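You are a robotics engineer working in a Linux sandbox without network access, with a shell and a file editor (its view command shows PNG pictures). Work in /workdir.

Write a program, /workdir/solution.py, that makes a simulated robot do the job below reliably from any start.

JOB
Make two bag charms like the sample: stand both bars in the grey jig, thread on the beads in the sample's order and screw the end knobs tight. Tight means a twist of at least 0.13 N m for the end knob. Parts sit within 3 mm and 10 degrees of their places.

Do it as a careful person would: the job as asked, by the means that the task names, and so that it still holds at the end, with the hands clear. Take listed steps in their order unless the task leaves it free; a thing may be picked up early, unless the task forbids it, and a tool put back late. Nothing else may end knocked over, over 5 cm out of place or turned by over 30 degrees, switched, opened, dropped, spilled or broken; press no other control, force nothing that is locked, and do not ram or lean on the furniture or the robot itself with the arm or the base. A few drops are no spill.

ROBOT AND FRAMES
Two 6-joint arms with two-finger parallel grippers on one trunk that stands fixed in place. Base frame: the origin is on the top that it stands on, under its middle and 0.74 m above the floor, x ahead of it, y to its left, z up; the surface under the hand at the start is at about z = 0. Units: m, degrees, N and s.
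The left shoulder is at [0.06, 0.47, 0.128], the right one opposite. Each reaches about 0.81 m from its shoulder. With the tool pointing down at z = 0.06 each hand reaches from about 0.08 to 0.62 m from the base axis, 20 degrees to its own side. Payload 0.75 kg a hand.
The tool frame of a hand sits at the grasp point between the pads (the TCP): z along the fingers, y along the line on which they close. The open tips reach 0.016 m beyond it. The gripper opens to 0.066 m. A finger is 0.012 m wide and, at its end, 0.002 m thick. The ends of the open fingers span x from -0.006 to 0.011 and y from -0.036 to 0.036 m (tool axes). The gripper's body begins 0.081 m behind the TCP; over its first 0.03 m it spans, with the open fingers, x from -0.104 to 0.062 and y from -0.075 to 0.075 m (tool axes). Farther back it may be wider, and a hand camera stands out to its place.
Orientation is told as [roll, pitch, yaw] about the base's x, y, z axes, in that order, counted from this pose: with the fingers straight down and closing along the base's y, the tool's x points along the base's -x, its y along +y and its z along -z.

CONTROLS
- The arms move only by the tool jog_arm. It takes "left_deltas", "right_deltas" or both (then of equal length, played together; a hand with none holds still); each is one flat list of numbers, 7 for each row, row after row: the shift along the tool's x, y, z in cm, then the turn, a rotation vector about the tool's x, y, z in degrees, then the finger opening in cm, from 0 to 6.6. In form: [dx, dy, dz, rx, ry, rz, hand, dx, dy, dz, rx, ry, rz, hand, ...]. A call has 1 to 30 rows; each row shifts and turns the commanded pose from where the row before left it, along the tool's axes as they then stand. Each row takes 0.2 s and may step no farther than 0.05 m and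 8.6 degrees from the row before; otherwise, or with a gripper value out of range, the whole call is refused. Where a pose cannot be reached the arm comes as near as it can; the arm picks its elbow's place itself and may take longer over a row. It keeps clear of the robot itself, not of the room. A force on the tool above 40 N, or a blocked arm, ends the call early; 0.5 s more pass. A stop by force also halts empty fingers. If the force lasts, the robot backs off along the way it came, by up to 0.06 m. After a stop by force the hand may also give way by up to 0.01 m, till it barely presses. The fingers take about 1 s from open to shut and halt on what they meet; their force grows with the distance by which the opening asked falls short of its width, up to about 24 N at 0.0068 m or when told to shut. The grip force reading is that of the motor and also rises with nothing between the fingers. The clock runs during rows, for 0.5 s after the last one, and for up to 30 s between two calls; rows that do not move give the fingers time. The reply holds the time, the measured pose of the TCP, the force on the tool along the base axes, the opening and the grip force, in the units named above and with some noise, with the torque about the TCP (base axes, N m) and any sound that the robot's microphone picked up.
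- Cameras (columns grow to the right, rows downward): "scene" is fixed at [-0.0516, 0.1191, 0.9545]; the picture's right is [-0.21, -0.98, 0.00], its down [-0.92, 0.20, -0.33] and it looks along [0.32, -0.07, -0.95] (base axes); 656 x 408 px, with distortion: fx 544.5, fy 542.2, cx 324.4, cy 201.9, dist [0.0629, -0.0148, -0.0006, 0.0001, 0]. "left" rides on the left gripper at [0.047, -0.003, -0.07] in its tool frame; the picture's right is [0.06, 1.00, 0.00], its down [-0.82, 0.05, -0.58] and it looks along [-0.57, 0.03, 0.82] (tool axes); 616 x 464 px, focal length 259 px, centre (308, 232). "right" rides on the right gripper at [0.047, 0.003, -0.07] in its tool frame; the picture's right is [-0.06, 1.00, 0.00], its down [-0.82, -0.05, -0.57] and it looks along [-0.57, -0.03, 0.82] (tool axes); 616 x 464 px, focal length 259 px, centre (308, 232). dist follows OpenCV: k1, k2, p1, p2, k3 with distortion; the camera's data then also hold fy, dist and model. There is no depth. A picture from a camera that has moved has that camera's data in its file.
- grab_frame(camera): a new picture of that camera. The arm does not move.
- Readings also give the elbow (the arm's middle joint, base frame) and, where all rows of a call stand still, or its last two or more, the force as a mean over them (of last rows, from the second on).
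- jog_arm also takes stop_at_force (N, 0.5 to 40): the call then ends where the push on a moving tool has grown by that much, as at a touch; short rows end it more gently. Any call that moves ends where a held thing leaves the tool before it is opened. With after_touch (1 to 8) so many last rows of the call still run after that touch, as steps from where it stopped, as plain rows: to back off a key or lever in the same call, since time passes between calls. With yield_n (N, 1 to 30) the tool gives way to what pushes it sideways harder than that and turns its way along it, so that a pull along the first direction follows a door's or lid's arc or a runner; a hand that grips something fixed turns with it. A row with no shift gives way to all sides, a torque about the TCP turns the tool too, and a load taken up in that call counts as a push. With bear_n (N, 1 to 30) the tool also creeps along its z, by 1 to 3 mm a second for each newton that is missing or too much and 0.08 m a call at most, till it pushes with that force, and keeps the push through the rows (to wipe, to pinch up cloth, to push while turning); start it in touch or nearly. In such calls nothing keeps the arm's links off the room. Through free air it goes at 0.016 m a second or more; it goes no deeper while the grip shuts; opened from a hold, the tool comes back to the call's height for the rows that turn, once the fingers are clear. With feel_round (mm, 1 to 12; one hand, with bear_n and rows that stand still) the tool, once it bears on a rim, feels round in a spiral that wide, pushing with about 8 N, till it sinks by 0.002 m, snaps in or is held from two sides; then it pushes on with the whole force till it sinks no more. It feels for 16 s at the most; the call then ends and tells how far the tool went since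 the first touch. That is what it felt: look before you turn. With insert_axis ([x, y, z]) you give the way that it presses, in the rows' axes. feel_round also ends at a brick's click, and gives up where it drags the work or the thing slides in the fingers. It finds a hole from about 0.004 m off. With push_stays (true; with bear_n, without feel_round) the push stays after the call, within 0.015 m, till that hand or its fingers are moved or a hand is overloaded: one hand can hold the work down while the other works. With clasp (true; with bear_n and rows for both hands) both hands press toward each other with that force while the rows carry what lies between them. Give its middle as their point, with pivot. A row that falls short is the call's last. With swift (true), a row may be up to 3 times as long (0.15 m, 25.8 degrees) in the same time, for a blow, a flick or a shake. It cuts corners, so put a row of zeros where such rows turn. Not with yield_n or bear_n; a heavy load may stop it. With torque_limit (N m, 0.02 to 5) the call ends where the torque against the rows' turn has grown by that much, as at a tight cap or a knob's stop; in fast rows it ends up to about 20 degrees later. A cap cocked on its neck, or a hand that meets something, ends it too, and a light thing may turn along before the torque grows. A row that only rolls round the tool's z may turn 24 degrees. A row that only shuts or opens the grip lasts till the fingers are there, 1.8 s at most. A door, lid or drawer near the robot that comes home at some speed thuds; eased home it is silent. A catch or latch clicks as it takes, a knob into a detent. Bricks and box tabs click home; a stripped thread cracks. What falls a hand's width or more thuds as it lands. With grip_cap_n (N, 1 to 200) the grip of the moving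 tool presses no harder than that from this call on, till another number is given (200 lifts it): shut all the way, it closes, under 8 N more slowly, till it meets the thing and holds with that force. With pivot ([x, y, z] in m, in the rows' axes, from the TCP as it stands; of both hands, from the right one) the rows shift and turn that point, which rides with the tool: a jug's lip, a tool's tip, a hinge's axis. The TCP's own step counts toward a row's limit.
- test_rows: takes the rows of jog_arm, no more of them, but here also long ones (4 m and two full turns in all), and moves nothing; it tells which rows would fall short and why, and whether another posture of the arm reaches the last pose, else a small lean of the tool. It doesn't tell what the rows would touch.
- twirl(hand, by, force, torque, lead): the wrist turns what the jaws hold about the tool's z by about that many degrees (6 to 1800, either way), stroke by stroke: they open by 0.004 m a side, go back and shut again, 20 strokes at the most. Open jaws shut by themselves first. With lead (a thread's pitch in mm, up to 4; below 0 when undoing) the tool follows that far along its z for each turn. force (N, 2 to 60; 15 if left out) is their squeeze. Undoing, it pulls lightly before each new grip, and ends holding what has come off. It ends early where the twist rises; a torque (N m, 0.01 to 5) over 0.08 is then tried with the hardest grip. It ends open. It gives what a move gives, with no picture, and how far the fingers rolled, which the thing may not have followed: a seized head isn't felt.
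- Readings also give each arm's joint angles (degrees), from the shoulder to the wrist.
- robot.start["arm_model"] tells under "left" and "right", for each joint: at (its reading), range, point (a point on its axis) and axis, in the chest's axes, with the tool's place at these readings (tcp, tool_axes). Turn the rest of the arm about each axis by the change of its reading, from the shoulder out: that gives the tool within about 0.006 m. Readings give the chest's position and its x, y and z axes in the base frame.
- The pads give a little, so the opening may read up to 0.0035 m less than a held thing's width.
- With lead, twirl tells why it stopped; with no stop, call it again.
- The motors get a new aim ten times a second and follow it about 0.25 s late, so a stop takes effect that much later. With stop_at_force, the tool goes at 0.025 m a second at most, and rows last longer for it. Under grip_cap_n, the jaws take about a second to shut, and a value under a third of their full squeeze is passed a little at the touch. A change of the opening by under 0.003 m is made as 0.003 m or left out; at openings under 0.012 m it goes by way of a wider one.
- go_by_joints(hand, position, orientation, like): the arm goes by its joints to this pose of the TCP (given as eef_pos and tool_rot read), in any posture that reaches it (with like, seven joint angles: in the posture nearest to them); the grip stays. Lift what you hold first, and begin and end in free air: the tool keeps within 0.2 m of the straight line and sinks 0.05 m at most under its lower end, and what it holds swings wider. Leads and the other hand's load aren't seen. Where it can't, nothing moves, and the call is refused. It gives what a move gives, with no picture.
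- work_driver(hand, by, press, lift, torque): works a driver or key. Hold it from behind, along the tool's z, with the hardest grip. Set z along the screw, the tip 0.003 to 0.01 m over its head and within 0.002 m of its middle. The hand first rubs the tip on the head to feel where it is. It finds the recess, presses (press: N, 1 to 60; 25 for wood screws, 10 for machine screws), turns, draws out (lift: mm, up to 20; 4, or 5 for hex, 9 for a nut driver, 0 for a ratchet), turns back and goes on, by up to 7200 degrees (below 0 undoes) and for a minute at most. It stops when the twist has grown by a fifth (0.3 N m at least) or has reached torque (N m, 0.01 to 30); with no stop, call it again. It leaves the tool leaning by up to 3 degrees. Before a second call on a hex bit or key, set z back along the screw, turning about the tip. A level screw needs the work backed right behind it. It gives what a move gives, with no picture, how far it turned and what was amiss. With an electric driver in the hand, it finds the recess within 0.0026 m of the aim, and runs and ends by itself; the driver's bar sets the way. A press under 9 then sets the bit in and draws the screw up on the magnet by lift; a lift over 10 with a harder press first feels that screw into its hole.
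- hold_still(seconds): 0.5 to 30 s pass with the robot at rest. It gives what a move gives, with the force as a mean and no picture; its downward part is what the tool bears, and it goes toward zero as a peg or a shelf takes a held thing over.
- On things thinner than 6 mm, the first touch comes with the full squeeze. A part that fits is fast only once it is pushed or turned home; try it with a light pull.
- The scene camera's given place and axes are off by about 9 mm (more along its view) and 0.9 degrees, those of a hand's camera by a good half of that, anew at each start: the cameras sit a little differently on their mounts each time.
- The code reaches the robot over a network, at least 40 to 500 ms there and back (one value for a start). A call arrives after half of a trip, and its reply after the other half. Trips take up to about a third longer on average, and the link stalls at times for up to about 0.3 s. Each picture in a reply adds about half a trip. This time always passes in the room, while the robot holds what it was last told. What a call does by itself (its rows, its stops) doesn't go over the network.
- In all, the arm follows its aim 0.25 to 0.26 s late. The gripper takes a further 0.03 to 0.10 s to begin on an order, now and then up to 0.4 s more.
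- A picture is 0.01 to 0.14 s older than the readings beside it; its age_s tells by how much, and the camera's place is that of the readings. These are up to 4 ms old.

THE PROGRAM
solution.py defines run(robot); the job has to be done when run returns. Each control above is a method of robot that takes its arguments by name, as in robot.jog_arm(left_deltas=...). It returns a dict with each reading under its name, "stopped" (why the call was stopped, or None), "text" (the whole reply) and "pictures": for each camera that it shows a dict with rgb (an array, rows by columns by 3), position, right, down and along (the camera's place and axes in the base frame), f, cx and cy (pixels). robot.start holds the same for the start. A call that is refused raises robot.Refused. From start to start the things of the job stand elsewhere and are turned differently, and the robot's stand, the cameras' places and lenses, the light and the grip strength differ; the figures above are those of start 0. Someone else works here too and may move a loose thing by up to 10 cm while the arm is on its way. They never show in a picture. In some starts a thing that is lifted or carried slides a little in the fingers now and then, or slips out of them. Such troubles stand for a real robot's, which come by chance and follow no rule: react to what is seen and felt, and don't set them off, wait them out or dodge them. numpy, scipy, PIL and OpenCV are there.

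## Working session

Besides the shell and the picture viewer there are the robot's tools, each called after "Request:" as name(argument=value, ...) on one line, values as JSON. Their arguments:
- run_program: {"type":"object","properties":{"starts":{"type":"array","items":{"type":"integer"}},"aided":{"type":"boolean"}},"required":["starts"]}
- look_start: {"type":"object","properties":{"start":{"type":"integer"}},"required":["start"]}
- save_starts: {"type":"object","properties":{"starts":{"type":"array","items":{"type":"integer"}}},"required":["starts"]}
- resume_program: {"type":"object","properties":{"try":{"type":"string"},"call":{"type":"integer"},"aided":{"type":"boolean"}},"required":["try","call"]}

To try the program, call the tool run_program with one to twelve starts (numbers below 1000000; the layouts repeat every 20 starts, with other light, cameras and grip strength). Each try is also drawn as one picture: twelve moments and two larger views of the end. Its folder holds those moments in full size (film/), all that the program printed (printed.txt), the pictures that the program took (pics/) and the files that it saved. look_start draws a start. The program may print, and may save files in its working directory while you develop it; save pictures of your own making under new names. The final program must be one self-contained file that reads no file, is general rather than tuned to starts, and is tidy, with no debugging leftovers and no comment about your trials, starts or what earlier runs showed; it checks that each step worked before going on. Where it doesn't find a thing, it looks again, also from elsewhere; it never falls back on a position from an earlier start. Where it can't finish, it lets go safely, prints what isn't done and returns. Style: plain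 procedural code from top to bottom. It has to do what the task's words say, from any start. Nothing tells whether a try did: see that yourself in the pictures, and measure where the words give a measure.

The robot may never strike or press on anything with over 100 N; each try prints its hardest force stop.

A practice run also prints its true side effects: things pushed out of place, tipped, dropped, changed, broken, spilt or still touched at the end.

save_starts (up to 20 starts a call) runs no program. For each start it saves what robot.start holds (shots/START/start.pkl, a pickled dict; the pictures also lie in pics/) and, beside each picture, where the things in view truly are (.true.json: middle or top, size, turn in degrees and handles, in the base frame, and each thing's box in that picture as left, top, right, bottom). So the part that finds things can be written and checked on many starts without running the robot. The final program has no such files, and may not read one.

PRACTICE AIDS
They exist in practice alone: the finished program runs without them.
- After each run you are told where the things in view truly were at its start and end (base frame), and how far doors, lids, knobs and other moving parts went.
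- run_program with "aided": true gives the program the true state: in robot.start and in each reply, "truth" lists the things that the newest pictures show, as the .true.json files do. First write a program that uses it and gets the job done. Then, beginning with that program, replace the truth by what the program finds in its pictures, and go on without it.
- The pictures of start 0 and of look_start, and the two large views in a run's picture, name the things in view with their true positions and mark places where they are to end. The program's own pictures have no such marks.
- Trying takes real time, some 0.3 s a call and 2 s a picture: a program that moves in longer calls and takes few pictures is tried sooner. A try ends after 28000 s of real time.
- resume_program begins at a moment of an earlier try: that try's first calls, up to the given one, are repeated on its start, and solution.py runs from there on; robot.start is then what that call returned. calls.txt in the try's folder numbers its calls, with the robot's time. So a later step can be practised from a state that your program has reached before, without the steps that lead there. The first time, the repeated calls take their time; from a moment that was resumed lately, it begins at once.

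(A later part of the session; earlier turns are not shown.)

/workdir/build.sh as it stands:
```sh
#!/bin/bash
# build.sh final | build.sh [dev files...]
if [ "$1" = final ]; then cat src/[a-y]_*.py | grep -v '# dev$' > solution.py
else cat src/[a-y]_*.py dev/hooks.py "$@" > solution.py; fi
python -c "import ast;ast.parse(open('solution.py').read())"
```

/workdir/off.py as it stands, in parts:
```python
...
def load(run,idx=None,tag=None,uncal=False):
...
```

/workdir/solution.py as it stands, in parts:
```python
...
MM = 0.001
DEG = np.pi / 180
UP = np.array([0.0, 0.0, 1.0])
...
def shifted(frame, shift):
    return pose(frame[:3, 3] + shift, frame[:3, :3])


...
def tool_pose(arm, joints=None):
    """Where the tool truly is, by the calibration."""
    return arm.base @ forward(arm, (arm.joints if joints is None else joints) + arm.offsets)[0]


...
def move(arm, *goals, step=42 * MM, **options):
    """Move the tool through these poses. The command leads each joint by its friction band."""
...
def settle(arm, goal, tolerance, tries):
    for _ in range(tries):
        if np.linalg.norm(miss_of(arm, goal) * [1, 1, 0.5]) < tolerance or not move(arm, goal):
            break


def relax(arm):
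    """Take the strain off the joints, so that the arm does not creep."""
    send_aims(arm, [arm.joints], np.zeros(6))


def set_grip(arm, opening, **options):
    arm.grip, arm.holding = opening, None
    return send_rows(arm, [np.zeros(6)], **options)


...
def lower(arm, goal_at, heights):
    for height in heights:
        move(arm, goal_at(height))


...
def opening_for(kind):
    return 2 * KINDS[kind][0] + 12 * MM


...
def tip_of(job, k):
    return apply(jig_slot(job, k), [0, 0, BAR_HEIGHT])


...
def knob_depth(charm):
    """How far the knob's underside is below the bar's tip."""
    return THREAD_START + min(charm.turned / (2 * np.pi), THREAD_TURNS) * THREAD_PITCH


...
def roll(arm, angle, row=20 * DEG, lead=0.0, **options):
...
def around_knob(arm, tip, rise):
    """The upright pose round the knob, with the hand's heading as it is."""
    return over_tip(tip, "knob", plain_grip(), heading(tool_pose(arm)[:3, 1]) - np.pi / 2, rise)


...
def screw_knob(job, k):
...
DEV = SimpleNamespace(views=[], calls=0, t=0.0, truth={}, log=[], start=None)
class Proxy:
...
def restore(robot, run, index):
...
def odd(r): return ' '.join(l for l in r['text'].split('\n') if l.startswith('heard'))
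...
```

```bash
cd /workdir && for d in runs/038_* runs/039_*; do echo $d; grep -h TIGHTENED $d/log.txt | cut -c1-120; done; grep -h "stroke" runs/039_start37/log.txt | cut -c1-110 | head -40; cat dev/e9.py
```

```text
runs/038_start32
[527 621s v109] TIGHTENED? turned 2266 [0.14, 0.26, 0.1]
[654 799s v116] TIGHTENED? turned 2270 [0.16, 0.2, 0.15]
runs/038_start34
[538 633s v111] TIGHTENED? turned 2269 [0.2, 0.23, 0.19]
[673 814s v119] TIGHTENED? turned 2282 [0.16, 0.14, 0.14]
runs/038_start35
[540 676s v106] TIGHTENED? turned 2266 [0.11, 0.15, 0.17]
[673 865s v113] TIGHTENED? turned 2282 [0.12, 0.15, 0.13]
runs/038_start36
[518 630s v103] TIGHTENED? turned 2277 [0.15, 0.09, 0.2]
[645 802s v110] TIGHTENED? turned 2281 [0.12, 0.12, 0.15]
runs/039_start37
[518 585s v104] TIGHTENED? turned 2263 [0.12, 0.17, 0.16]
[660 782s v111] TIGHTENED? turned 2364 [0.14, 0.11, 0.09, 0.11, 0.11, 0.13]
runs/039_start38
[522 618s v103] TIGHTENED? turned 2265 [0.23, 0.16, 0.23]
[654 796s v110] TIGHTENED? turned 2273 [0.17, 0.15, 0.15]
runs/039_start39
[538 725s v113] TIGHTENED? turned 2267 [0.13, 0.13, 0.14]
[659 914s v120] TIGHTENED? turned 2283 [0.13, 0.14, 0.09]
runs/039_start40
[519 722s v105] TIGHTENED? turned 2281 [0.16, 0.19, 0.21]
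[638 920s v112] TIGHTENED? turned 2283 [0.14, 0.16, 0.1]
runs/039_start41
[552 649s v109] TIGHTENED? turned 2281 [0.18, 0.21, 0.2]
[669 817s v116] TIGHTENED? turned 2261 [0.1, 0.21, 0.16]
runs/039_start42
[516 561s v104] TIGHTENED? turned 2274 [0.03, 0.02, 0.17]
[542 596s v104] TIGHTENED? turned 2580 [0.15, 0.15, 0.19]
[666 762s v111] TIGHTENED? turned 2281 [0.13, 0.17, 0.12]
runs/039_start43
[524 736s v104] TIGHTENED? turned 2268 [0.16, 0.13, 0.1]
[650 948s v111] TIGHTENED? turned 2283 [0.16, 0.1, 0.15]
runs/039_start44
[516 618s v104] TIGHTENED? turned 2266 [0.13, 0.12, 0.13]
[630 794s v111] TIGHTENED? turned 2275 [0.14, 0.19, 0.14]
[438 457s v104]    stroke 220 of 220 Tz 0.08 w 13.7  
[446 469s v104]    stroke 220 of 220 Tz 0.04 w 14.0  
[453 482s v104]    stroke 220 of 220 Tz 0.04 w 14.0  
[459 494s v104]    stroke 220 of 220 Tz 0.03 w 14.0  
[465 506s v104]    stroke 220 of 220 Tz 0.03 w 13.7  
[471 517s v104]    stroke 220 of 220 Tz -0.01 w 13.7  
[478 528s v104]    stroke 219 of 220 Tz 0.03 w 13.7  
[484 538s v104]    stroke 219 of 220 Tz 0.04 w 13.7  
[490 548s v104]    stroke 219 of 220 Tz 0.05 w 14.0  
[496 559s v104]    stroke 199 of 220 Tz -0.01 w 14.0 STOP 
[502 567s v104]    stroke 29 of 30 Tz 0.12 w 14.0  
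[509 575s v104]    stroke 29 of 30 Tz 0.17 w 13.7  
[516 584s v104]    stroke 29 of 30 Tz 0.16 w 14.0  
[557 630s v111]    stroke 220 of 220 Tz 0.04 w 13.7  
[563 643s v111]    stroke 220 of 220 Tz -0.01 w 13.7  
[569 653s v111]    stroke 220 of 220 Tz 0.03 w 13.7  
[576 664s v111]    stroke 219 of 220 Tz 0.05 w 14.0  
[582 674s v111]    stroke 220 of 220 Tz 0.05 w 14.0  
[588 686s v111]    stroke 220 of 220 Tz 0.02 w 14.0  
[594 697s v111]    stroke 220 of 220 Tz 0.05 w 14.0  
[600 707s v111]    stroke 220 of 220 Tz 0.06 w 13.7  
[608 719s v111]    stroke 219 of 220 Tz 0.03 w 13.7  
[614 731s v111]    stroke 213 of 220 Tz -0.01 w 13.7 STOP 
[620 738s v111]    stroke 29 of 30 Tz 0.14 w 13.7  
[626 745s v111]    stroke 29 of 30 Tz 0.11 w 13.7  
[632 752s v111]    stroke 30 of 30 Tz 0.09 w 13.7  
[639 761s v111]    stroke 29 of 30 Tz 0.11 w 14.0  
[645 768s v111]    stroke 29 of 30 Tz 0.11 w 14.0  
[658 780s v111]    stroke 29 of 30 Tz 0.13 w 14.0  

def state(arm):
    T = arm.robot.r.grab_frame(camera='right').get('truth') or []
    near = [t for t in T if np.linalg.norm((t['centre'] - tool_pose(arm)[:3, 3])[:2]) < 0.02]
    return ' '.join('%s z%.0f y%d' % (t['name'].split()[-1][:2] if 'bead' not in t['name'] else t['name'][:2], t['centre'][2] * 1000, t['yaw']) for t in sorted(near, key=lambda t: -t['centre'][2]) if t['name'][:2] in ('en', 'bl', 'ch'))
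def run(robot):
    robot = Proxy(robot)
    name, index = {37: ('039_start37', 111), 44: ('039_start44', 104), 39: ('039_start39', 120)}[RUN]
    job = restore(robot, name, index); arm = job.right; arm.grip = opening_for('knob'); arm.lead = np.zeros(6)
    k = int(np.argmin([np.linalg.norm(tip_of(job, j)[:2] - tool_pose(arm)[:2, 3]) for j in (0, 1)]))
    charm = job.charms[k]; charm.turned = 40.; tip = tip_of(job, k)
    print('start', state(arm)); DEV.aided = False
    for n in range(30):
        stroke(arm, charm, tip, 48 * DEG, 6 * DEG, 0.3)
        l = [l for l in DEV.log if 'stroke' in l][-1].split()
        print(l[4], '*' * ('STOP' in l), 'Tz', l[8], 'w', l[10], state(arm))
    print([l for l in DEV.log if 'heard' in l])
```

```bash
cd /workdir && ls runs | tail -30; ls runs/039_start37; sed -n 1,5p runs/039_start37/calls.txt | cut -c1-300; cat runs/039_start37/printed.txt | cut -c1-300 | tail -20
```

```text
034_start28
034_start29
034_start30
034_start31
034_start32
034_start33
034_start34
035_start25
035_start28
035_start31
036_start28
036_start31
037_start28
037_start32
037_start33
037_start34
038_start32
038_start34
038_start35
038_start36
039_start37
039_start38
039_start39
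039_start40
039_start41
039_start42
039_start43
039_start44
040_start37
041_start37
calls.txt
film
film.png
log.txt
pics
printed.txt
solution.py
views.pk
1 1.4 s jog_arm
2 5.2 s jog_arm
3 5.3 s grab_frame
4 11.2 s jog_arm
5 11.3 s grab_frame
Charm 1 is done.
Charm 2 is done.
0 events; ['turned 2263 [0.12, 0.17, 0.16]', 'turned 2364 [0.14, 0.11, 0.09, 0.11, 0.11, 0.13]']
```

```bash
cd /workdir && ls dev; for d in runs/03[5-7]_*; do echo "== $d"; grep -h "TIGHTENED" $d/log.txt 2>/dev/null| cut -c1-120; done; echo; grep -h "stroke" runs/039_start42/log.txt | cut -c1-110 | head -20
```

```text
e1.py
e2.py
e3.py
e4.py
e5.py
e6.py
e7.py
e8.py
e9.py
hooks.py
== runs/035_start25
== runs/035_start28
== runs/035_start31
== runs/036_start28
== runs/036_start31
== runs/037_start28
[553 715s v108] TIGHTENED? turned 2284 [0.14, 0.1, 0.15]
[699 924s v115] TIGHTENED? turned 2340 [0.13, 0.09, 0.12, 0.1, 0.14]
== runs/037_start32
== runs/037_start33
[554 678s v110] TIGHTENED? turned 2283 [0.12, 0.13, 0.13]
[680 851s v117] TIGHTENED? turned 2282 [0.12, 0.11, 0.15]
== runs/037_start34

[438 444s v104]    stroke 220 of 220 Tz 0.01 w 13.7  
[444 454s v104]    stroke 219 of 220 Tz 0.05 w 13.7  
[451 464s v104]    stroke 220 of 220 Tz 0.01 w 13.7  
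[457 474s v104]    stroke 220 of 220 Tz 0.05 w 14.1  
[463 484s v104]    stroke 219 of 220 Tz 0.05 w 14.1  
[469 494s v104]    stroke 220 of 220 Tz 0.04 w 14.1  
[476 505s v104]    stroke 220 of 220 Tz 0.0 w 13.7  
[482 515s v104]    stroke 219 of 220 Tz 0.04 w 13.7  
[488 525s v104]    stroke 220 of 220 Tz 0.01 w 13.7  
[494 536s v104]    stroke 211 of 220 Tz 0.03 w 13.7 STOP 
[500 544s v104]    stroke 29 of 30 Tz 0.03 w 13.3  
[506 550s v104]    stroke 29 of 30 Tz 0.02 w 13.7  
[514 558s v104]    stroke 28 of 30 Tz 0.17 w 13.7  
[521 571s v104]    stroke 219 of 220 Tz 0.11 w 13.7  
[527 579s v104]    stroke 29 of 30 Tz 0.15 w 14.1  
[534 587s v104]    stroke 29 of 30 Tz 0.15 w 14.1  
[540 595s v104]    stroke 29 of 30 Tz 0.19 w 13.7  
[581 640s v111]    stroke 220 of 220 Tz 0.03 w 13.7  
[589 652s v111]    stroke 219 of 220 Tz 0.0 w 13.7  
[595 662s v111]    stroke 219 of 220 Tz 0.07 w 13.7  
```

```bash
cd /workdir && for d in runs/036_start28 runs/036_start31 runs/035_start25; do echo "== $d"; head -c 2500 $d/printed.txt; done; grep -h "stroke" runs/038_start32/log.txt | cut -c1-110 | head -14
```

```text
== runs/036_start28
== runs/036_start31
== runs/035_start25
Traceback (most recent call last):
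  File "solution.py", line 1665, in run
    last = send_rows(arm, [difference(forward(arm, cmd)[0], forward(arm, new)[0]) ]); cmd = new
  File "solution.py", line 247, in send_rows
    return control(arm, "jog_arm", **{arm.name + "_deltas": np.ravel(rows).tolist()}, **options)
  File "solution.py", line 237, in control
    reply = getattr(arm.robot, name)(**arguments)
Refused: row 1 steps farther than a row can; nothing moved
[435 483s v109]    stroke 219 of 220 Tz 0.02 w 13.9  z108 y-88 t1
[442 496s v109]    stroke 220 of 220 Tz 0.03 w 13.9  z107 y53 t1
[449 509s v109]    stroke 220 of 220 Tz 0.03 w 13.9  z107 y-166 t2
[456 522s v109]    stroke 219 of 220 Tz 0.07 w 13.9  z106 y-24 t2
[464 534s v109]    stroke 220 of 220 Tz 0.04 w 13.7  z106 y116 t1
[472 545s v109]    stroke 219 of 220 Tz 0.02 w 13.9  z105 y-103 t1
[479 558s v109]    stroke 219 of 220 Tz -0.01 w 13.9  z105 y39 t2
[486 570s v109]    stroke 219 of 220 Tz -0.02 w 13.9  z105 y178 t3
[494 582s v109]    stroke 220 of 220 Tz 0.03 w 13.9  z104 y-43 t1
[502 594s v109]    stroke 204 of 220 Tz -0.08 w 13.9 STOP z104 y114 t1
[509 602s v109]    stroke 28 of 30 Tz 0.14 w 13.9  z104 y99 t1
[518 611s v109]    stroke 28 of 30 Tz 0.26 w 13.9  z104 y96 t0
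[525 619s v109]    stroke 29 of 30 Tz 0.1 w 13.9  z104 y93 t1
[562 662s v116]    stroke 219 of 220 Tz -0.04 w 13.9  z107 y-146 t1
```

```bash
cd /workdir && ls -d runs/02[5-9]_* runs/03[0-3]_*; for f in dev/e6.py dev/e7.py dev/e8.py; do echo "== $f"; head -c 1800 $f; done
```

```text
runs/025_start0
runs/026_start0
runs/027_start3
runs/028_start3
runs/029_start3
runs/030_start3
runs/031_start3
runs/032_start1
runs/032_start2
runs/032_start4
runs/032_start5
runs/032_start6
runs/032_start7
runs/033_start6
== dev/e6.py

def odd(r): return ' '.join(l for l in r['text'].split('\n') if l.startswith('heard'))
def knob_truth(arm, full=False):
    T = arm.robot.grab_frame(camera='right').get('truth') or []
    return ' '.join(('z%d y%d t%s' % (round(t['centre'][2] * 1000), t['yaw'], t['tilt']) if full else 'y%d' % t['yaw']) for t in T if 'knob' in t['name'] and t['centre'][2] > 0.05)
def run(robot):
    robot = Proxy(robot)
    job = restore(robot, '015_start3', 120)
    arm = job.right
    k = min(range(2), key=lambda k: np.linalg.norm(tip_of(job, k) - tool_pose(arm)[:3, 3]))
    arm.grip = 26 * MM
    def goal(d=0):
        return over_tip(job, k, "knob", plain_grip(), heading(tool_pose(arm)[:3, 1]) - np.pi / 2, -10 * MM - d)
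    for stroke in range(2):
        roll(arm, -100 * DEG - arm.joints[5])
        settle(arm, goal(), 0.8 * MM)
        set_grip(arm, 0)
        move(arm, shifted(tool_pose(arm), -UP * PRESS))
        line = '%s F%.1f: ' % (knob_truth(arm, True), arm.force[2])
        start = arm.joints[5]
        for part in range(10):
            reply = send_rows(arm, [np.r_[np.zeros(5), 10 * DEG]] * 2)
            line += '%s:%.1f/%.2f%s ' % (knob_truth(arm), (start - arm.joints[5]) / DEG + 20 * (part + 1), reply['right_torque'][2], odd(reply))
            if reply['stopped']: break
        print(line, arm.force)
        relax(arm); set_grip(arm, 26 * MM)
PRESS = 3 * MM
== dev/e7.py

def yaws(arm):
    T = arm.robot.r.grab_frame(camera='right').get('truth') or []
    near = lambda n: min((t for t in T if n in t['name']), key=lambda t: np.linalg.norm(t['centre'] - tool_pose(arm)[:3, 3]), default=None)
    k, b = near('knob'), near('charm bar')
    return 'knob z%d y%d t%s bar %s w %.1f' % (round(k['centre'][2] * 1000), k['yaw'], k['tilt'], b and b['yaw'], arm.width / MM)
def run(robot):
    robot = Proxy(robot)
    job = restore(robot, '032_start6', 110); arm = job.right; arm.lead = np.zeros(6); arm.grip = 0; arm.holding = None
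    k = int(np.argmin([np.linalg.norm(tip_of(job, k) - tool_pose(arm)[:3, 3]) for k in range(2)]))
    tip = tip_of(job, k); depth = THREAD_START + THREAD_TURNS * THREAD_PITCH
    def stroke(tag, angle, row, **o):
        grip_knob(arm, tip, depth, -30 * DEG); arm.holding = None
        a = arm.joints[5]; r = roll(arm, angle * DEG, row * DEG + 1e-6, **o)
        if r['stopped']: arm.lead = np.zeros(6)
        print('   ', tag, angle, row, o, 'rolled %.0f' % ((arm.joints[5] - a) / DEG), 'Tz', r['right_torque'][2], 'STOP' if r['stopped'] else '', end=' ')
        relax(arm); set_grip(arm, 26 * MM); print(yaws(arm))
    print(yaws(arm))
    for variant in ([(30, 15), (30, 15), (30, 15)], [(30, 4), (30, 4), (30, 4)], [(30, 5, .13), (30, 5, .13), (30, 5, .14), (30, 5, .15)], [(40, 20), (23, 23), (23, 23)], [(45, 8, .13), (25, 8, .13), (25, 8, .13)]):
        for v in variant: stroke('v', v[0], v[1], **({'torque_limit': v[2]} if len(v) > 2 else {}))
        stroke('back', -140, 15)
        stroke('long', 220, 15, torque_limit=0.1)
== dev/e8.py

def run(robot):
    room = {}; out = []
    for name in ('left', 'right'):
        arm = make_arm(robot, name, room)
        if name == 'right': take_readings(arm, last)
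        for place in ([0.25, 0.28, 0.2], [0.3, 0.1, 0.2], [0.25, -0.02, 0.2]):
            p = np.array(place) * [1, arm.side, 1]
            if name == 'left' and place[1] > 0.2:
                other = make_arm(robot, 'right', room); park(other)
            if name == 'right' and place[1] > 0.2:
                arm = other
            goal = pose(p, tool_axes(heading(p - arm.points[1])))
            move(arm, goal); relax(arm)
            q0 = arm.joints.copy(); cmd = q0 + arm.lead; rows = []
            for d in np.radians([2, 1.6, 1.2, .9, .6, .3, 0, -.3, -.6, -1, -1.5, -2, -1.6, -1.2, -.9, -.6, -.3, 0, .3, .6, 1, 1.5, 2, 0, -1.5, 1, -1.5, 0]):
                new = q0 + d * np.array([1, 1, -1, 1, 1, 1])
                F = [forward(arm, q)[0] for q in (cmd, (cmd + new) / 2, new)]; last = send_rows(arm, [difference(*F[:2]), difference(*F[1:])]); cmd = new
                rows.append(np.r_[new - q0, arm.joints - q0, arm.force])
            arm.lead = cmd - arm.joints
            out.append((name, place, q0, np.array(rows)))
        park(arm)
    pickle.dump(out, open("loops.pk", "wb"))
```

```bash
cd /workdir && for d in runs/025_start0 runs/026_start0 runs/027_start3 runs/028_start3 runs/029_start3 runs/030_start3 runs/031_start3 runs/033_start6; do echo "== $d"; head -c 1700 $d/printed.txt | cut -c1-330; done
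```

```text
== runs/025_start0
[0.2507, -0.0564, 0.1163]
fwd y122:0.1/0.06 y102:0.0/0.05 y82:0.5/0.11 y72:1.0/0.15 y66:0.9/0.17 y66:0.9/0.15 y65:1.2/0.18 y63:1.0/0.16 y67:0.2/-0.04LOST y68:0.1/-0.01 
[0.2485, -0.0542, 0.1154]
fwd y63:0.9/0.08 y63:1.2/0.15 y63:1.3/0.16 y63:1.1/0.15 y63:1.4/0.16 y63:1.1/0.14 y63:1.5/0.16 y63:1.2/0.15 y63:1.4/0.16 y63:1.0/0.11 
[0.2493, -0.0542, 0.1155]
fwd y63:1.1/0.13 y63:1.4/0.14 y63:1.3/0.16 y63:1.4/0.15 y63:1.3/0.11 y63:1.2/0.15 y63:1.2/0.13 y63:0.9/0.13 y63:1.4/0.16 y63:0.7/0.06 
[0.2499, -0.0552, 0.1153]
fwd y63:1.1/0.12 y63:1.1/0.18 y63:1.1/0.15 y63:0.9/0.14 y63:1.4/0.16 y63:1.3/0.12 y63:1.5/0.18 y63:1.4/0.14 y63:1.3/0.18 y63:1.1/0.11 
[0.2492, -0.0553, 0.1155]
== runs/026_start0
[0.1855, -0.0332, 0.1184]
fwd y4:0.3/0.02 y-16:0.3/0.03 y-36:0.6/0.02 y-56:0.5/0.04 y-75:1.0/0.12 y-88:1.0/0.19 y-90:1.1/0.12 y-92:1.0/0.15 y-92:0.7/0.10 y-92:0.4/0.02 
[0.1854, -0.033, 0.1187]
Traceback (most recent call last):
  File "solution.py", line 1538, in run
    print('fwd', ''.join(show(rows(5, 4, 0)) for k in range(10)))
                 ~~~~~~~^^^^^^^^^^^^^^^^^^^^^^^^^^^^^^^^^^^^^^^^
  File "solution.py", line 1538, in <genexpr>
    print('fwd', ''.join(show(rows(5, 4, 0)) for k in range(10)))
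                         ~~~~^^^^^^^^^^^^^^^
  File "solution.py", line 1528, in show
    s = [t['yaw'] for t in T if ('knob' in t['name'] and t['centre'][2] > 0.05 and np.linalg.norm(np.array(t['centre']) - r['right_eef_pos']) < 0.04)][0]
        ~~~~~~~~~~~~~~~~~~~~~~~~~~~~~~~~~~~~~~~~~~~~~~~~~~~~~~~~~~~~~~~~~~~~~~~~~~~~~~~~~~~~~~~~~~~~~~~~~~~~~~~~~~~~~~~~~~~~~~~~~~~~~~~~~~~~~~~~~~~~~~^^^
IndexError: list index out of range
== runs/027_start3
[0 0s v-1]   chose cost 0.00 room 22 {'yaw': 71, 'lean': 0}
[2 406s v0]   jig 0.75 n76 [ 0.6   0.96  0.37  0.02  0.04 -0.17]
[2 406s v0]   held 0.78 c0.90 s0.80 w 14.0 [-0.05  0.   11.59] [ 0.12  1.01  0.96 -0.66] true-tool [  6.  -3. -10.] tilt 1
[2 406s v0]   bar shows True
[6 409s v0]  over miss out/side/up [-0.56  0.58 -0.6 ] rot [-0.1  0.4  0.1] Fz -6.6 w 14.0
[7 410s v0]  on -1 miss out/side/up [ 0.42 -0.07 -0.34] rot [ 0.3 -0.1  0.1] Fz 2.0 w 14.0
[8 411s v0]  on 2 miss out/side/up [-0.13  0.77 -0.41] rot [-0. -0. -0.] Fz 2.7 w 14.0
[9 412s v0]  on 5 miss out/side/up [-0.06  0.13 -0.01] rot [-0.  -0.1 -0.1] Fz 2.0 w 14.0
[10 412s v0]  on 8 miss out/side/up [-0.09 -0.54  0.49] rot [0.2 0.2 0.3] Fz 2.3 w 14.0
[11 412s v1]   held 0.62 c0.90 s0.77 w 14.0 [-0.05  0.   11.59] [0.03 0.88 1.4  0.2 ] true-tool [  6.  -4. -10.] tilt 0
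START z108 y121 t0
S0 c21 z108 y23 t0: :0.9/0.03 
S1 c31 z108 y-176 t1: :0.7/0.03 
S2 c39 z108 y-15 t1: :0.7/0.03 
S3 c47 z107 y145 t1: :0.4/-0.01 
S4 c55 z106 y-54 t1: :0.1/0.04 
S5 c63 z106 y107 t0: :0.6/-0.02 
S6 c70 z106 y-92 t1: :0.6/0.03 
S7 c76 z105 y70 t1: :0.6/0.00 
S8 c83 z105 y-129 t1: :0.4/0.02 
S9 c93 z105 y31 t2: :0.6/0.03 
S10 c100 z104 y-170 t1: y171:0.2/0.05 y151:0.8/0.04 y131:0.8/0.07 y111:0.7/0.07 y94:1.1/0.13 y88:1.6/0.17 y87:1.0/0.09 y86:1.2/0.16 y85:1.1/0.12 y84:1.2/0.14 
   [call 137 stopped: stopped in row 2 (right hand): the held thing left the tool; the commanded pose is now the measured one]
S11 c129 z104 y86 t1: y83:1.1/0.15 y82:1.0/0.11 y83:0.2/0.02 y86:0.0/0.00 
S12 c143 z104 y86 t1: y81:0.9/0.13 y79:1.1/0.20 y79:0.8/0.12 y78:0.9/0.12 y78:1.0/0.13 y77:1.2/0.15 y76:0.8/0.13 y75:1.2/0.15 y75:1.3/0.13 y79:0.3/0.03 
== runs/028_start3
before [-174.0] teal bead -16.78(12) white bead -4.83(12) yellow bead 21.11(12) charm bar 0.00(12) pink bead 8.17(12) blue bead 32.72(12) end knob 47.11(12)
120 [67.0] teal bead -16.80(18) white bead -4.91(18) yellow bead 20.93(18) charm bar 0.00(18) pink bead 7.98(18) blue bead 32.52(18) end knob 46.91(18)
240 [-52.0] teal bead -16.91(15) white bead -5.00(15) yellow bead 20.76(15) charm bar 0.00(15) pink bead 7.93(15) blue bead 32.18(15) end knob 46.76(15)
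440 [112.0] teal bead -16.85(13) white bead -5.18(13) yellow bead 20.38(13) charm bar 0.00(13) pink bead 7.67(13) blue bead 31.79(13) end knob 46.26(13)
== runs/029_start3
 [('teal bead', 0.043, 0), ('white bead', 0.055, 0), ('yellow bead', 0.081, 0), ('charm bar', 0.06, 0), ('pink bead', 0.068, 0), ('blue bead', 0.092, 0), ('end knob', 0.107, 0)]
fwd y-59,176:0.4/0.01 y-59,167:0.8/0.05 y-59,157:0.6/0.03 y-59,147:0.8/0.03 y-59,137:0.7/0.08 y-59,127:0.6/0.08 y-59,117:0.8/0.04 y-59,107:0.7/0.05 y-59,97:0.6/0.07 y-59,87:0.8/0.09 y-59,77:0.5/0.04 y-59,67:0.7/0.07 y-59,57:0.7/0.05 y-59,47:0.9/0.05 y-59,37:0.8/0.05 y-59,27:0.9/0.10 y-59,17:0.6/0.09 y-59,8:1.0/0.09 y-59,-2:1.1/0
== runs/030_start3
 [('charm bar', 0.06, 0), ('end knob', 0.107, 0)]
fwd y-59,-173:0.4/0.04 y-59,177:0.3/0.03 y-59,167:0.2/0.02 y-59,157:0.1/0.03 y-59,147:0.2/0.03 y-59,137:0.2/0.03 y-59,127:0.0/0.00 y-59,117:0.3/0.07 y-59,107:0.1/0.04 y-59,97:0.1/0.06 y-59,87:0.1/0.01 y-59,78:0.2/0.03 y-59,68:0.1/0.02 y-59,58:0.2/0.03 y-59,48:0.4/0.02 y-60,38:0.7/0.11 y-60,29:1.0/0.14 y-60,25:1.0/0.19 y-61,19:1.
== runs/031_start3
z104 y-174 t1 F11.7: y167:0.5/0.01 y146:0.3/0.05 y127:0.7/0.09 y108:1.0/0.15 y94:0.8/0.14 y89:1.2/0.17 y88:1.0/0.15 y86:1.0/0.14 y86:0.5/0.09 y85:0.6/0.11  [-2.4 -7.1  1.6]
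z104 y88 t1 F9.1: y84:1.2/0.17 y83:1.0/0.06 y82:0.8/0.10 y81:1.3/0.17 y80:1.1/0.14 y79:1.2/0.15 y79:1.0/0.12 y78:1.0/0.15 y77:0.9/0.17 y76:0.9/0.12  [-2.3 -5.9  1.2]
== runs/033_start6
knob z104 y-117 t0 bar -63.0 w 14.0
[4 654s v-1]  regrip miss out/side/up [-0.49  0.13 -0.35] rot [-0.2  0.2 -0.4] Fz -0.3 w 25.9
    v 30 15 {} rolled 29 Tz 0.22  knob z104 y-131 t0 bar -65.0 w 25.9
[15 666s v-1]  regrip miss out/side/up [-0.73 -0.14 -0.04] rot [-0.   0.2  0.5] Fz -0.8 w 25.9
    v 30 15 {} rolled 29 Tz 0.09  knob z104 y-133 t0 bar -65.0 w 25.9
[27 677s v-1]  regrip miss out/side/up [-0.01 -0.13  0.74] rot [ 0.  -0.1 -0.1] Fz -1.2 w 25.9
    v 30 15 {} rolled 29 Tz 0.14  knob z104 y-134 t0 bar -65.0 w 25.9
[37 688s v-1]  regrip miss out/side/up [-0.69  0.15 -0.34] rot [-0.1  0.3 -0.1] Fz -2.3 w 25.9
    back -140 15 {} rolled -139 Tz 0.01  knob z104 y-1 t0 bar -60.0 w 25.9
[45 699s v-1]  regrip miss out/side/up [ 0.07 -0.73 -0.  ] rot [-0.2 -0.2  0. ] Fz 0.7 w 25.9
   [call 48 stopped: stopped in row 9 (right hand): the torque grew by the amount asked; the commanded pose is now the measured one]
    long 220 15 {'torque_limit': 0.1} rolled 120 Tz -0.02 STOP knob z104 y-120 t0 bar -63.0 w 25.9
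[56 714s v-1]  regrip miss out/side/up [0.68 0.26 0.14] rot [ 0.1 -0.1 -0.5] Fz 0.5 w 25.9
    v 30 4 {} rolled 29 Tz 0.14  knob z104 y-128 t0 bar -65.0 w 25.6
[64 724s v-1]  regrip miss out/side/up [ 0.41 -0.1  -0.74] rot [ 0.2 -0.  -0. ] Fz -1.5 w 25.6
    v 30 4 {} rolled 29 Tz 0.13  knob z104 y-131 t0 bar -65.0 w 25.9
[75 736s v-1]  regrip miss out/side/up [-0.29 -0.59 -0.65] rot [ 0.1 -0.   0. ] Fz 1.5 w 25.9
    v 30 4 {} rolled 29 Tz 0.13  knob z104 y-134 t0 bar -65.0 w 25.6
[84 746s v-1]  regrip miss out/side/up [ 0.49 -0.11  0.53] rot [-0. -0.  0.] Fz -3.7 w 25.6
    back -140 15 {} rolled -140 Tz 0.01  knob z104 y-4 t0 bar -61.0 w 25.6
[92 758s v-1]  regri
```

```bash
cd /workdir && cat runs/029_start3/printed.txt | fold -w 250 | head -30; echo; cat runs/030_start3/printed.txt | fold -w 250 | head -30; echo; cat runs/033_start6/printed.txt | grep -v regrip | grep -v "call " | cut -c1-130
```

```text
 [('teal bead', 0.043, 0), ('white bead', 0.055, 0), ('yellow bead', 0.081, 0), ('charm bar', 0.06, 0), ('pink bead', 0.068, 0), ('blue bead', 0.092, 0), ('end knob', 0.107, 0)]
fwd y-59,176:0.4/0.01 y-59,167:0.8/0.05 y-59,157:0.6/0.03 y-59,147:0.8/0.03 y-59,137:0.7/0.08 y-59,127:0.6/0.08 y-59,117:0.8/0.04 y-59,107:0.7/0.05 y-59,97:0.6/0.07 y-59,87:0.8/0.09 y-59,77:0.5/0.04 y-59,67:0.7/0.07 y-59,57:0.7/0.05 y-59,47:0.9/0.05 
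y-59,37:0.8/0.05 y-59,27:0.9/0.10 y-59,17:0.6/0.09 y-59,8:1.0/0.09 y-59,-2:1.1/0.08 y-59,-13:0.8/0.07 y-59,-23:1.0/0.09 y-59,-33:0.8/0.02 y-59,-43:0.7/0.04 y-59,-53:0.6/0.02 y-59,-63:0.7/0.02 y-59,-73:0.7/0.04 

 [('charm bar', 0.06, 0), ('end knob', 0.107, 0)]
fwd y-59,-173:0.4/0.04 y-59,177:0.3/0.03 y-59,167:0.2/0.02 y-59,157:0.1/0.03 y-59,147:0.2/0.03 y-59,137:0.2/0.03 y-59,127:0.0/0.00 y-59,117:0.3/0.07 y-59,107:0.1/0.04 y-59,97:0.1/0.06 y-59,87:0.1/0.01 y-59,78:0.2/0.03 y-59,68:0.1/0.02 y-59,58:0.2/0.0
3 y-59,48:0.4/0.02 y-60,38:0.7/0.11 y-60,29:1.0/0.14 y-60,25:1.0/0.19 y-61,19:1.1/0.18 y-60,18:0.8/0.10 y-60,18:0.9/0.12 y-60,18:0.9/0.14 y-60,18:1.2/0.18 y-61,18:1.3/0.16 y-60,18:0.9/0.14 y-59,19:0.7/0.09 

knob z104 y-117 t0 bar -63.0 w 14.0
    v 30 15 {} rolled 29 Tz 0.22  knob z104 y-131 t0 bar -65.0 w 25.9
    v 30 15 {} rolled 29 Tz 0.09  knob z104 y-133 t0 bar -65.0 w 25.9
    v 30 15 {} rolled 29 Tz 0.14  knob z104 y-134 t0 bar -65.0 w 25.9
    back -140 15 {} rolled -139 Tz 0.01  knob z104 y-1 t0 bar -60.0 w 25.9
    long 220 15 {'torque_limit': 0.1} rolled 120 Tz -0.02 STOP knob z104 y-120 t0 bar -63.0 w 25.9
    v 30 4 {} rolled 29 Tz 0.14  knob z104 y-128 t0 bar -65.0 w 25.6
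    v 30 4 {} rolled 29 Tz 0.13  knob z104 y-131 t0 bar -65.0 w 25.9
    v 30 4 {} rolled 29 Tz 0.13  knob z104 y-134 t0 bar -65.0 w 25.6
    back -140 15 {} rolled -140 Tz 0.01  knob z104 y-4 t0 bar -61.0 w 25.6
    long 220 15 {'torque_limit': 0.1} rolled 138 Tz 0.0 STOP knob z104 y-134 t0 bar -64.0 w 25.9
    v 30 5 {'torque_limit': 0.13} rolled 29 Tz 0.13  knob z104 y-138 t0 bar -65.0 w 25.6
    v 30 5 {'torque_limit': 0.13} rolled 8 Tz -0.01 STOP knob z104 y-138 t0 bar -65.0 w 25.9
    v 30 5 {'torque_limit': 0.14} rolled 7 Tz 0.01 STOP knob z104 y-138 t0 bar -64.0 w 25.9
    v 30 5 {'torque_limit': 0.15} rolled 29 Tz 0.11  knob z104 y-141 t0 bar -65.0 w 25.9
    back -140 15 {} rolled -139 Tz 0.0  knob z104 y-20 t0 bar -61.0 w 25.9
    long 220 15 {'torque_limit': 0.1} rolled 100 Tz -0.04 STOP knob z104 y-118 t0 bar -62.0 w 25.9
    v 40 20 {} rolled 39 Tz 0.09  knob z104 y-132 t0 bar -65.0 w 25.9
    v 23 23 {} rolled 23 Tz 0.0 STOP knob z104 y-130 t0 bar -63.0 w 25.9
    v 23 23 {} rolled 22 Tz 0.11  knob z104 y-134 t0 bar -65.0 w 25.9
    back -140 15 {} rolled -139 Tz -0.04  knob z104 y-5 t0 bar -63.0 w 26.6
    long 220 15 {'torque_limit': 0.1} rolled 116 Tz -0.07 STOP knob z104 y-119 t0 bar -63.0 w 25.9
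    v 45 8 {'torque_limit': 0.13} rolled 34 Tz 0.02 STOP knob z104 y-128 t0 bar -65.0 w 25.9
    v 25 8 {'torque_limit': 0.13} rolled 20 Tz 0.03 STOP knob z104 y-129 t0 bar -65.0 w 25.6
    v 25 8 {'torque_limit': 0.13} rolled 24 Tz 0.2  knob z104 y-132 t0 bar -65.0 w 25.6
    back -140 15 {} rolled -140 Tz 0.0  knob z104 y-3 t0 bar -60.0 w 25.6
    long 220 15 {'torque_limit': 0.1} rolled 121 Tz -0.03 STOP knob z104 y-123 t0 bar -63.0 w 25.9
```

```bash
cd /workdir && for r in 028_start3 029_start3 030_start3; do echo "=== $r"; n=$(grep -n "^def run" runs/$r/solution.py | tail -1 | cut -d: -f1); tail -n +$n runs/$r/solution.py | cut -c1-200; head -3 runs/$r/calls.txt; wc -l runs/$r/calls.txt; done; cat runs/030_start3/log.txt | cut -c1-150 | tail -20
```

```text
=== 028_start3
def run(robot):
    def rows(deg, n, w, **kw): return robot.jog_arm(right_deltas=[0, 0, 0, 0, 0, deg, w] * n, **kw)
    def near(T, r): return [t for t in T if np.linalg.norm((np.array(t['centre']) - r['right_eef_pos'])[:2]) < 0.015]
    def yaw(r): return [t['yaw'] for t in near(robot.grab_frame(camera='right')['truth'], r) if 'knob' in t['name']]
    def dither(tag):
        D = {}
        for k in range(22):
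            r = robot.jog_arm(right_deltas=[0, 0, -0.09 if k < 11 else 0.09, 0, 0, 0, 0])
            T = near(robot.grab_frame(camera='right')['truth'], r)
            bar = [t for t in T if t['name'] == 'charm bar']
            if bar and bar[0]['centre'][2] > 0.0575:
                for t in T: D.setdefault(t['name'], []).append(np.mean([t['centre'][2], *t['foot_top_z']]) - np.mean([bar[0]['centre'][2], *bar[0]['foot_top_z']]))
        print(tag, yaw(r), ' '.join('%s %.2f(%d)' % (k, np.mean(v) * 1000, len(v)) for k, v in D.items()))
    r = rows(0, 1, 2.6)
    if r['right_eef_pos'][2] > 0.119:
        r = robot.jog_arm(right_deltas=[0, 0, 0.8, 0, 0, 0, 2.6])
        while r['right_eef_pos'][2] > 0.1165: r = robot.jog_arm(right_deltas=[0, 0, 0.1, 0, 0, 0, 2.6])
    rows(0, 1, 0)
    dither('before')
    for k in range(6): r = rows(5, 4, 0)
    dither('120')
    for k in range(6): r = rows(5, 4, 0)
    dither('240')
    rows(0, 1, 2.6); rows(-20, 12, 2.6); rows(0, 1, 0)
    for k in range(10): r = rows(5, 4, 0)
    dither('440')
    rows(0, 1, 2.6)
1 1.6 s jog_arm
2 5.1 s jog_arm
3 5.2 s grab_frame
720 runs/028_start3/calls.txt
=== 029_start3
def run(robot):
    def odd(r): return ' '.join(l for l in r['text'].split('\n') if l.startswith('heard'))
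    cmd = [0.0]
    def near(T, r): return [t for t in T if np.linalg.norm((np.array(t['centre']) - r['right_eef_pos'])[:2]) < 0.015]
    def show(r):
        g = robot.grab_frame(camera='right'); T = near(g.get('truth') or [], r)
        s = ','.join('%d' % t['yaw'] for t in T if 'knob' in t['name'] or 'bar' in t['name'])
        return 'y%s:%.1f/%.2f%s%s%s ' % (s, cmd[0] - r['right_joint angles'][6] + r0, r['right_torque'][2], odd(r), odd(g), 'LOST' if r['stopped'] else '')
    def rows(deg, n, w, **kw):
        cmd[0] += deg * n
        return robot.jog_arm(right_deltas=[0, 0, 0, 0, 0, deg, w] * n, **kw)
    r = rows(0, 1, 2.6); r0 = r['right_joint angles'][6]
    if r['right_eef_pos'][2] > 0.119:
        r = robot.jog_arm(right_deltas=[0, 0, 0.8, 0, 0, 0, 2.6])
        while r['right_eef_pos'][2] > 0.1165: r = robot.jog_arm(right_deltas=[0, 0, 0.1, 0, 0, 0, 2.6])
    r = rows(0, 1, 0); z = r['right_eef_pos'][2]
    while r['right_eef_pos'][2] < z + 0.003: r = robot.jog_arm(right_deltas=[0, 0, -0.1, 0, 0, 0, 0])
    print(odd(r), [(t['name'], t['centre'][2], t['tilt']) for t in near(robot.grab_frame(camera='right')['truth'], r)])
    print('fwd', ''.join(show(rows(5, 2, 0)) for k in range(26)))
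    rows(0, 1, 2.6)
1 1.6 s jog_arm
2 5.1 s jog_arm
3 5.2 s grab_frame
577 runs/029_start3/calls.txt
=== 030_start3
def run(robot):
    def odd(r): return ' '.join(l for l in r['text'].split('\n') if l.startswith('heard'))
    cmd = [0.0]
    def near(T, r): return [t for t in T if np.linalg.norm((np.array(t['centre']) - r['right_eef_pos'])[:2]) < 0.015]
    def show(r):
        g = robot.grab_frame(camera='right'); T = near(g.get('truth') or [], r)
        s = ','.join('%d' % t['yaw'] for t in T if 'knob' in t['name'] or 'bar' in t['name'])
        return 'y%s:%.1f/%.2f%s%s%s ' % (s, cmd[0] - r['right_joint angles'][6] + r0, r['right_torque'][2], odd(r), odd(g), 'LOST' if r['stopped'] else '')
    def rows(deg, n, w, **kw):
        cmd[0] += deg * n
        return robot.jog_arm(right_deltas=[0, 0, 0, 0, 0, deg, w] * n, **kw)
    r = rows(0, 1, 2.6); r0 = r['right_joint angles'][6]
    if r['right_eef_pos'][2] > 0.119:
        r = robot.jog_arm(right_deltas=[0, 0, 0.8, 0, 0, 0, 2.6])
        while r['right_eef_pos'][2] > 0.1165: r = robot.jog_arm(right_deltas=[0, 0, 0.1, 0, 0, 0, 2.6])
    r = rows(0, 1, 0); z = r['right_eef_pos'][2]
    while r['right_eef_pos'][2] < z + 0.003: r = robot.jog_arm(right_deltas=[0, 0, -0.1, 0, 0, 0, 0])
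    print(odd(r), [(t['name'], t['centre'][2], t['tilt']) for t in near(robot.grab_frame(camera='right')['truth'], r)])
    print('fwd', ''.join(show(rows(5, 2, 0)) for k in range(26)))
    rows(0, 1, 2.6)
1 1.6 s jog_arm
2 5.1 s jog_arm
3 5.2 s grab_frame
264 runs/030_start3/calls.txtcat: runs/030_start3/log.txt: No such file or directory
```

```bash
cd /workdir && grep -n "bar in" -A6 runs/039_start37/log.txt | cut -c1-150 | tail -9; sed -n 95,130p runs/039_start37/calls.txt | tr '\n' ';'; python - <<'E'
import pickle
with open('/workdir/runs/039_start37/views.pk','rb') as f:
    for i in range(50):
        r=pickle.load(f)
        if i>34: print(i, r['tag'], r['call'], [c.standing for c in r['job']['charms']])
E
```

```text
19-[98 147s v35]   jig 0.89 n66 [ 0.29  0.35 -0.15  0.02  0.01 -0.17]
--
22:[108 155s v36] bar in miss out/side/up [-0.14 -0.4   0.03] rot [-0.2 -0.2 -0.1] Fz 4.6 w 2.2
23-[113 159s v37]   jig 0.96 n73 [-0.11  0.04  0.02  0.02  0.1   0.15]
24-[113 159s v37]   chose cost 0.23 room 11 {'yaw': -31, 'lean': 0}
25-[113 159s v37]   chose cost 0.22 room 13 {'yaw': -64, 'lean': 0}
26-[116 168s v38]    teal fit 0.86 c1.00 s0.81 [ 0.53 -0.51  2.63] 
27-[116 168s v38]       dz -0.0 size dz 2.6
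28-[118 169s v39]    teal fit 0.73 c1.00 s0.67 [-0.49  1.41  1.38] 
95 141.7 s jog_arm;96 142.5 s jog_arm;97 147.3 s jog_arm;98 147.4 s grab_frame;99 148.3 s jog_arm;100 149.0 s jog_arm;101 149.1 s grab_frame;102 149.9 s jog_arm;103 150.7 s jog_arm;104 151.5 s jog_arm;105 152.5 s jog_arm;106 153.3 s jog_arm;107 154.1 s jog_arm;108 154.8 s jog_arm;109 155.6 s jog_arm;110 156.8 s jog_arm;111 157.6 s jog_arm;112 158.7 s jog_arm;113 158.8 s grab_frame;114 163.2 s jog_arm;115 167.6 s jog_arm;116 167.6 s grab_frame;117 168.9 s jog_arm;118 169.0 s grab_frame;119 169.8 s jog_arm;120 170.6 s jog_arm;121 170.6 s grab_frame;122 171.7 s jog_arm;123 172.7 s jog_arm;124 172.7 s grab_frame;125 176.6 s jog_arm;126 177.5 s jog_arm;127 177.6 s grab_frame;128 178.4 s jog_arm;129 179.2 s jog_arm;130 180.0 s jog_arm;35 make_charms/persist/move_bar/stand_bar 98 [False, np.True_]
36 make_charms/persist/move_bar/stand_bar 101 [False, np.True_]
37 make_charms/persist/move_bar/stand_bar 113 [True, np.True_]
38 thread_bead/load_bar/fetch/pick_up 116 [np.True_, np.True_]
39 thread_bead/load_bar/fetch/pick_up 118 [np.True_, np.True_]
40 thread_bead/load_bar/fetch/pick_up 121 [np.True_, np.True_]
41 load_bar/fetch/pick_up/close_on 124 [np.True_, np.True_]
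42 thread_bead/load_bar/set_on_bar/look_at_bar 127 [np.True_, np.True_]
43 make_charms/persist/thread_bead/look_at_bar 143 [np.True_, np.True_]
44 thread_bead/load_bar/fetch/pick_up 145 [np.True_, np.True_]
45 thread_bead/load_bar/fetch/pick_up 147 [np.True_, np.True_]
46 thread_bead/load_bar/fetch/pick_up 150 [np.True_, np.True_]
47 load_bar/fetch/pick_up/close_on 153 [np.True_, np.True_]
48 thread_bead/load_bar/set_on_bar/look_at_bar 157 [np.True_, np.True_]
49 make_charms/persist/thread_bead/look_at_bar 174 [np.True_, np.True_]
```

```bash
cd /workdir && cat > dev/e10.py <<'E'

def state(arm):
    T = arm.robot.r.grab_frame(camera='right').get('truth') or []
    near = [t for t in T if np.linalg.norm((t['centre'] - tool_pose(arm)[:3, 3])[:2]) < 0.02]
    return ' '.join('%s z%.0f y%d' % (t['name'][:2], t['centre'][2] * 1000, t['yaw']) for t in sorted(near, key=lambda t: -t['centre'][2]) if t['name'][:2] in ('en', 'bl', 'ch'))
def lifted_turn(arm, charm, tip, rise):
    roll(arm, -100 * DEG - arm.joints[5])
    settle(arm, around_knob(arm, tip, -knob_depth(charm)), 1.3 * MM, 8)
    set_grip(arm, 0); move(arm, shifted(tool_pose(arm), UP * rise))
    line = 'rise %.0f %s: ' % (rise / MM, state(arm))
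    for n in range(8):
        r = roll(arm, 20 * DEG, 10 * DEG)
        line += '%s/%.2f%s ' % (state(arm).split()[2], r['right_torque'][2], odd(r))
        if r['stopped']: break
    relax(arm); set_grip(arm, opening_for('knob')); print(line, state(arm))
def run(robot):
    robot = Proxy(robot)
    if MODE == 'bare':
        job = restore(robot, '039_start37', 37); arm = job.right; k = 0
        for a in (job.left, job.right): a.lead = np.zeros(6)
        screw_knob(job, k)
        for l in DEV.log:
            if 'stroke' in l or 'TIGHT' in l: print(l[l.index(']') + 1:])
    else:
        job = restore(robot, '039_start37', 111); arm = job.right; arm.grip = opening_for('knob'); arm.lead = np.zeros(6)
        k = int(np.argmin([np.linalg.norm(tip_of(job, j)[:2] - tool_pose(arm)[:2, 3]) for j in (0, 1)]))
    charm = job.charms[k]; charm.turned = 40.; tip = tip_of(job, k)
    lower(arm, lambda rise: around_knob(arm, tip, rise - knob_depth(charm)), (12 * MM, 0))
    for rise in (-2, 0, 4, 4, 4, -2, -2):
        lifted_turn(arm, charm, tip, rise * MM)
E
./build.sh dev/e10.py; echo "MODE = 'bare'" >> solution.py
```

```text
(no output)
```

Request:
resume_program(try="039_start37", call=113, aided=true)

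```text
start 37: the program ran to its end; ended at 415 s after 265 calls; force stops 0; side effects: none; picture: runs/042_start37/film.png
truly, at the start (base frame, m): beading jig middle [0.201, -0.018, 0.012], turned -175.0 degrees; charm bar middle [0.275, -0.114, 0.055], turned -73.0 degrees; teal bead middle [0.357, 0.29, 0.011], turned 113.0 degrees; white bead middle [0.391, 0.211, 0.009], turned 113.0 degrees; pink bead middle [0.272, 0.253, 0.012], turned 113.0 degrees; yellow bead middle [0.306, 0.174, 0.009], turned 113.0 degrees; blue bead middle [0.289, 0.214, 0.011], turned 113.0 degrees; charm bar middle [0.29, -0.161, 0.055], turned -73.0 degrees; teal bead middle [0.298, 0.311, 0.011], turned 113.0 degrees; white bead middle [0.332, 0.232, 0.009], turned 113.0 degrees; pink bead middle [0.349, 0.192, 0.012], turned 113.0 degrees; yellow bead middle [0.255, 0.293, 0.009], turned 113.0 degrees; blue bead middle [0.374, 0.25, 0.011], turned 113.0 degrees; end knob middle [0.383, -0.102, 0.008], turned 97.0 degrees; end knob middle [0.211, -0.131, 0.008], turned 79.0 degrees; rack side middle [0.312, -0.475, 0.085], turned -90.0 degrees
truly, at the end (base frame, m): beading jig middle [0.201, -0.018, 0.012], turned -175.0 degrees; charm bar middle [0.236, -0.015, 0.057], turned -175.0 degrees; teal bead middle [0.357, 0.29, 0.011], turned 113.0 degrees; white bead middle [0.391, 0.211, 0.009], turned 113.0 degrees; pink bead middle [0.272, 0.253, 0.012], turned 113.0 degrees; yellow bead middle [0.306, 0.174, 0.009], turned 113.0 degrees; blue bead middle [0.289, 0.214, 0.011], turned 113.0 degrees; charm bar middle [0.166, -0.021, 0.057], turned -175.0 degrees; teal bead middle [0.298, 0.311, 0.011], turned 113.0 degrees; white bead middle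 [0.332, 0.232, 0.009], turned 113.0 degrees; pink bead middle [0.349, 0.192, 0.012], turned 113.0 degrees; yellow bead middle [0.255, 0.293, 0.009], turned 113.0 degrees; blue bead middle [0.374, 0.25, 0.011], turned 113.0 degrees; end knob middle [0.167, -0.021, 0.104], turned 141.0 degrees; bar holder middle [0.283, -0.138, 0.011], turned -72.0 degrees; sample charm middle [0.368, -0.004, 0.075], turned -78.0 degrees
    stroke 219 of 220 Tz 0.04 w 13.7  z108 y-85 t1
    stroke 220 of 220 Tz 0.04 w 14.0  z107 y57 t1
    stroke 220 of 220 Tz 0.06 w 13.7  z107 y-161 t1
    stroke 220 of 220 Tz 0.05 w 14.0  z106 y-19 t1
    stroke 220 of 220 Tz 0.07 w 13.7  z106 y121 t1
    stroke 219 of 220 Tz 0.03 w 13.7  z105 y-99 t1
    stroke 219 of 220 Tz 0.05 w 13.7  z105 y42 t3
    stroke 220 of 220 Tz 0.04 w 13.7  z105 y-178 t1
    stroke 220 of 220 Tz 0.03 w 14.0  z104 y-40 t1
    stroke 208 of 220 Tz -0.03 w 13.7 STOP z104 y146 t1
    stroke 29 of 30 Tz 0.14 w 14.0  z104 y141 t0
    stroke 29 of 30 Tz 0.11 w 13.7  z104 y140 t1
    stroke 29 of 30 Tz 0.14 w 14.0  z104 y141 t0
 TIGHTENED? turned 2271 [0.14, 0.11, 0.14]
rise -2 en z104 y144 ch z57 y-176: y141/0.16 y137/0.18 y143/-0.01 y142/0.01  en z104 y142 ch z57 y-175
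rise 0 en z104 y142 ch z57 y-175: y137/0.21 y137/0.19 y137/0.18 y137/0.19 y137/0.16 y137/0.14 y138/0.13 y137/0.15  en z104 y140 ch z57 y-177
rise 4 en z109 y140 ch z62 y-177: y137/0.10 y137/0.17 y139/0.06 y142/0.00  en z104 y141 ch z57 y-175
rise 4 en z106 y141 ch z59 y-175: y137/0.14 y137/0.19 y137/0.15 y136/0.18 y137/0.16 y136/0.20 y137/0.08 y137/0.15  en z104 y140 ch z57 y-176
rise 4 en z107 y141 ch z60 y-176: y137/0.18 y137/0.15 y141/0.02  en z106 y141 ch z60 y-175
rise -2 en z104 y141 ch z57 y-175: y137/0.20 y136/0.17 y137/0.18 y137/0.19 y137/0.19 y136/0.16 y137/0.12 y136/0.15  en z104 y138 ch z57 y-178
rise -2 en z104 y140 ch z57 y-176: y138/0.12 y141/0.02  en z104 y141 ch z57 y-175
```

```bash
cd /workdir && ./build.sh dev/e10.py; sed -i 's/for rise in (-2, 0, 4, 4, 4, -2, -2):/for rise in (-2, 0, 0, 4, 4, 4, 4, -2, -2, 0, 4, 4, -2):/' solution.py; echo "MODE = 'beads'" >> solution.py
```

```text
(no output)
```

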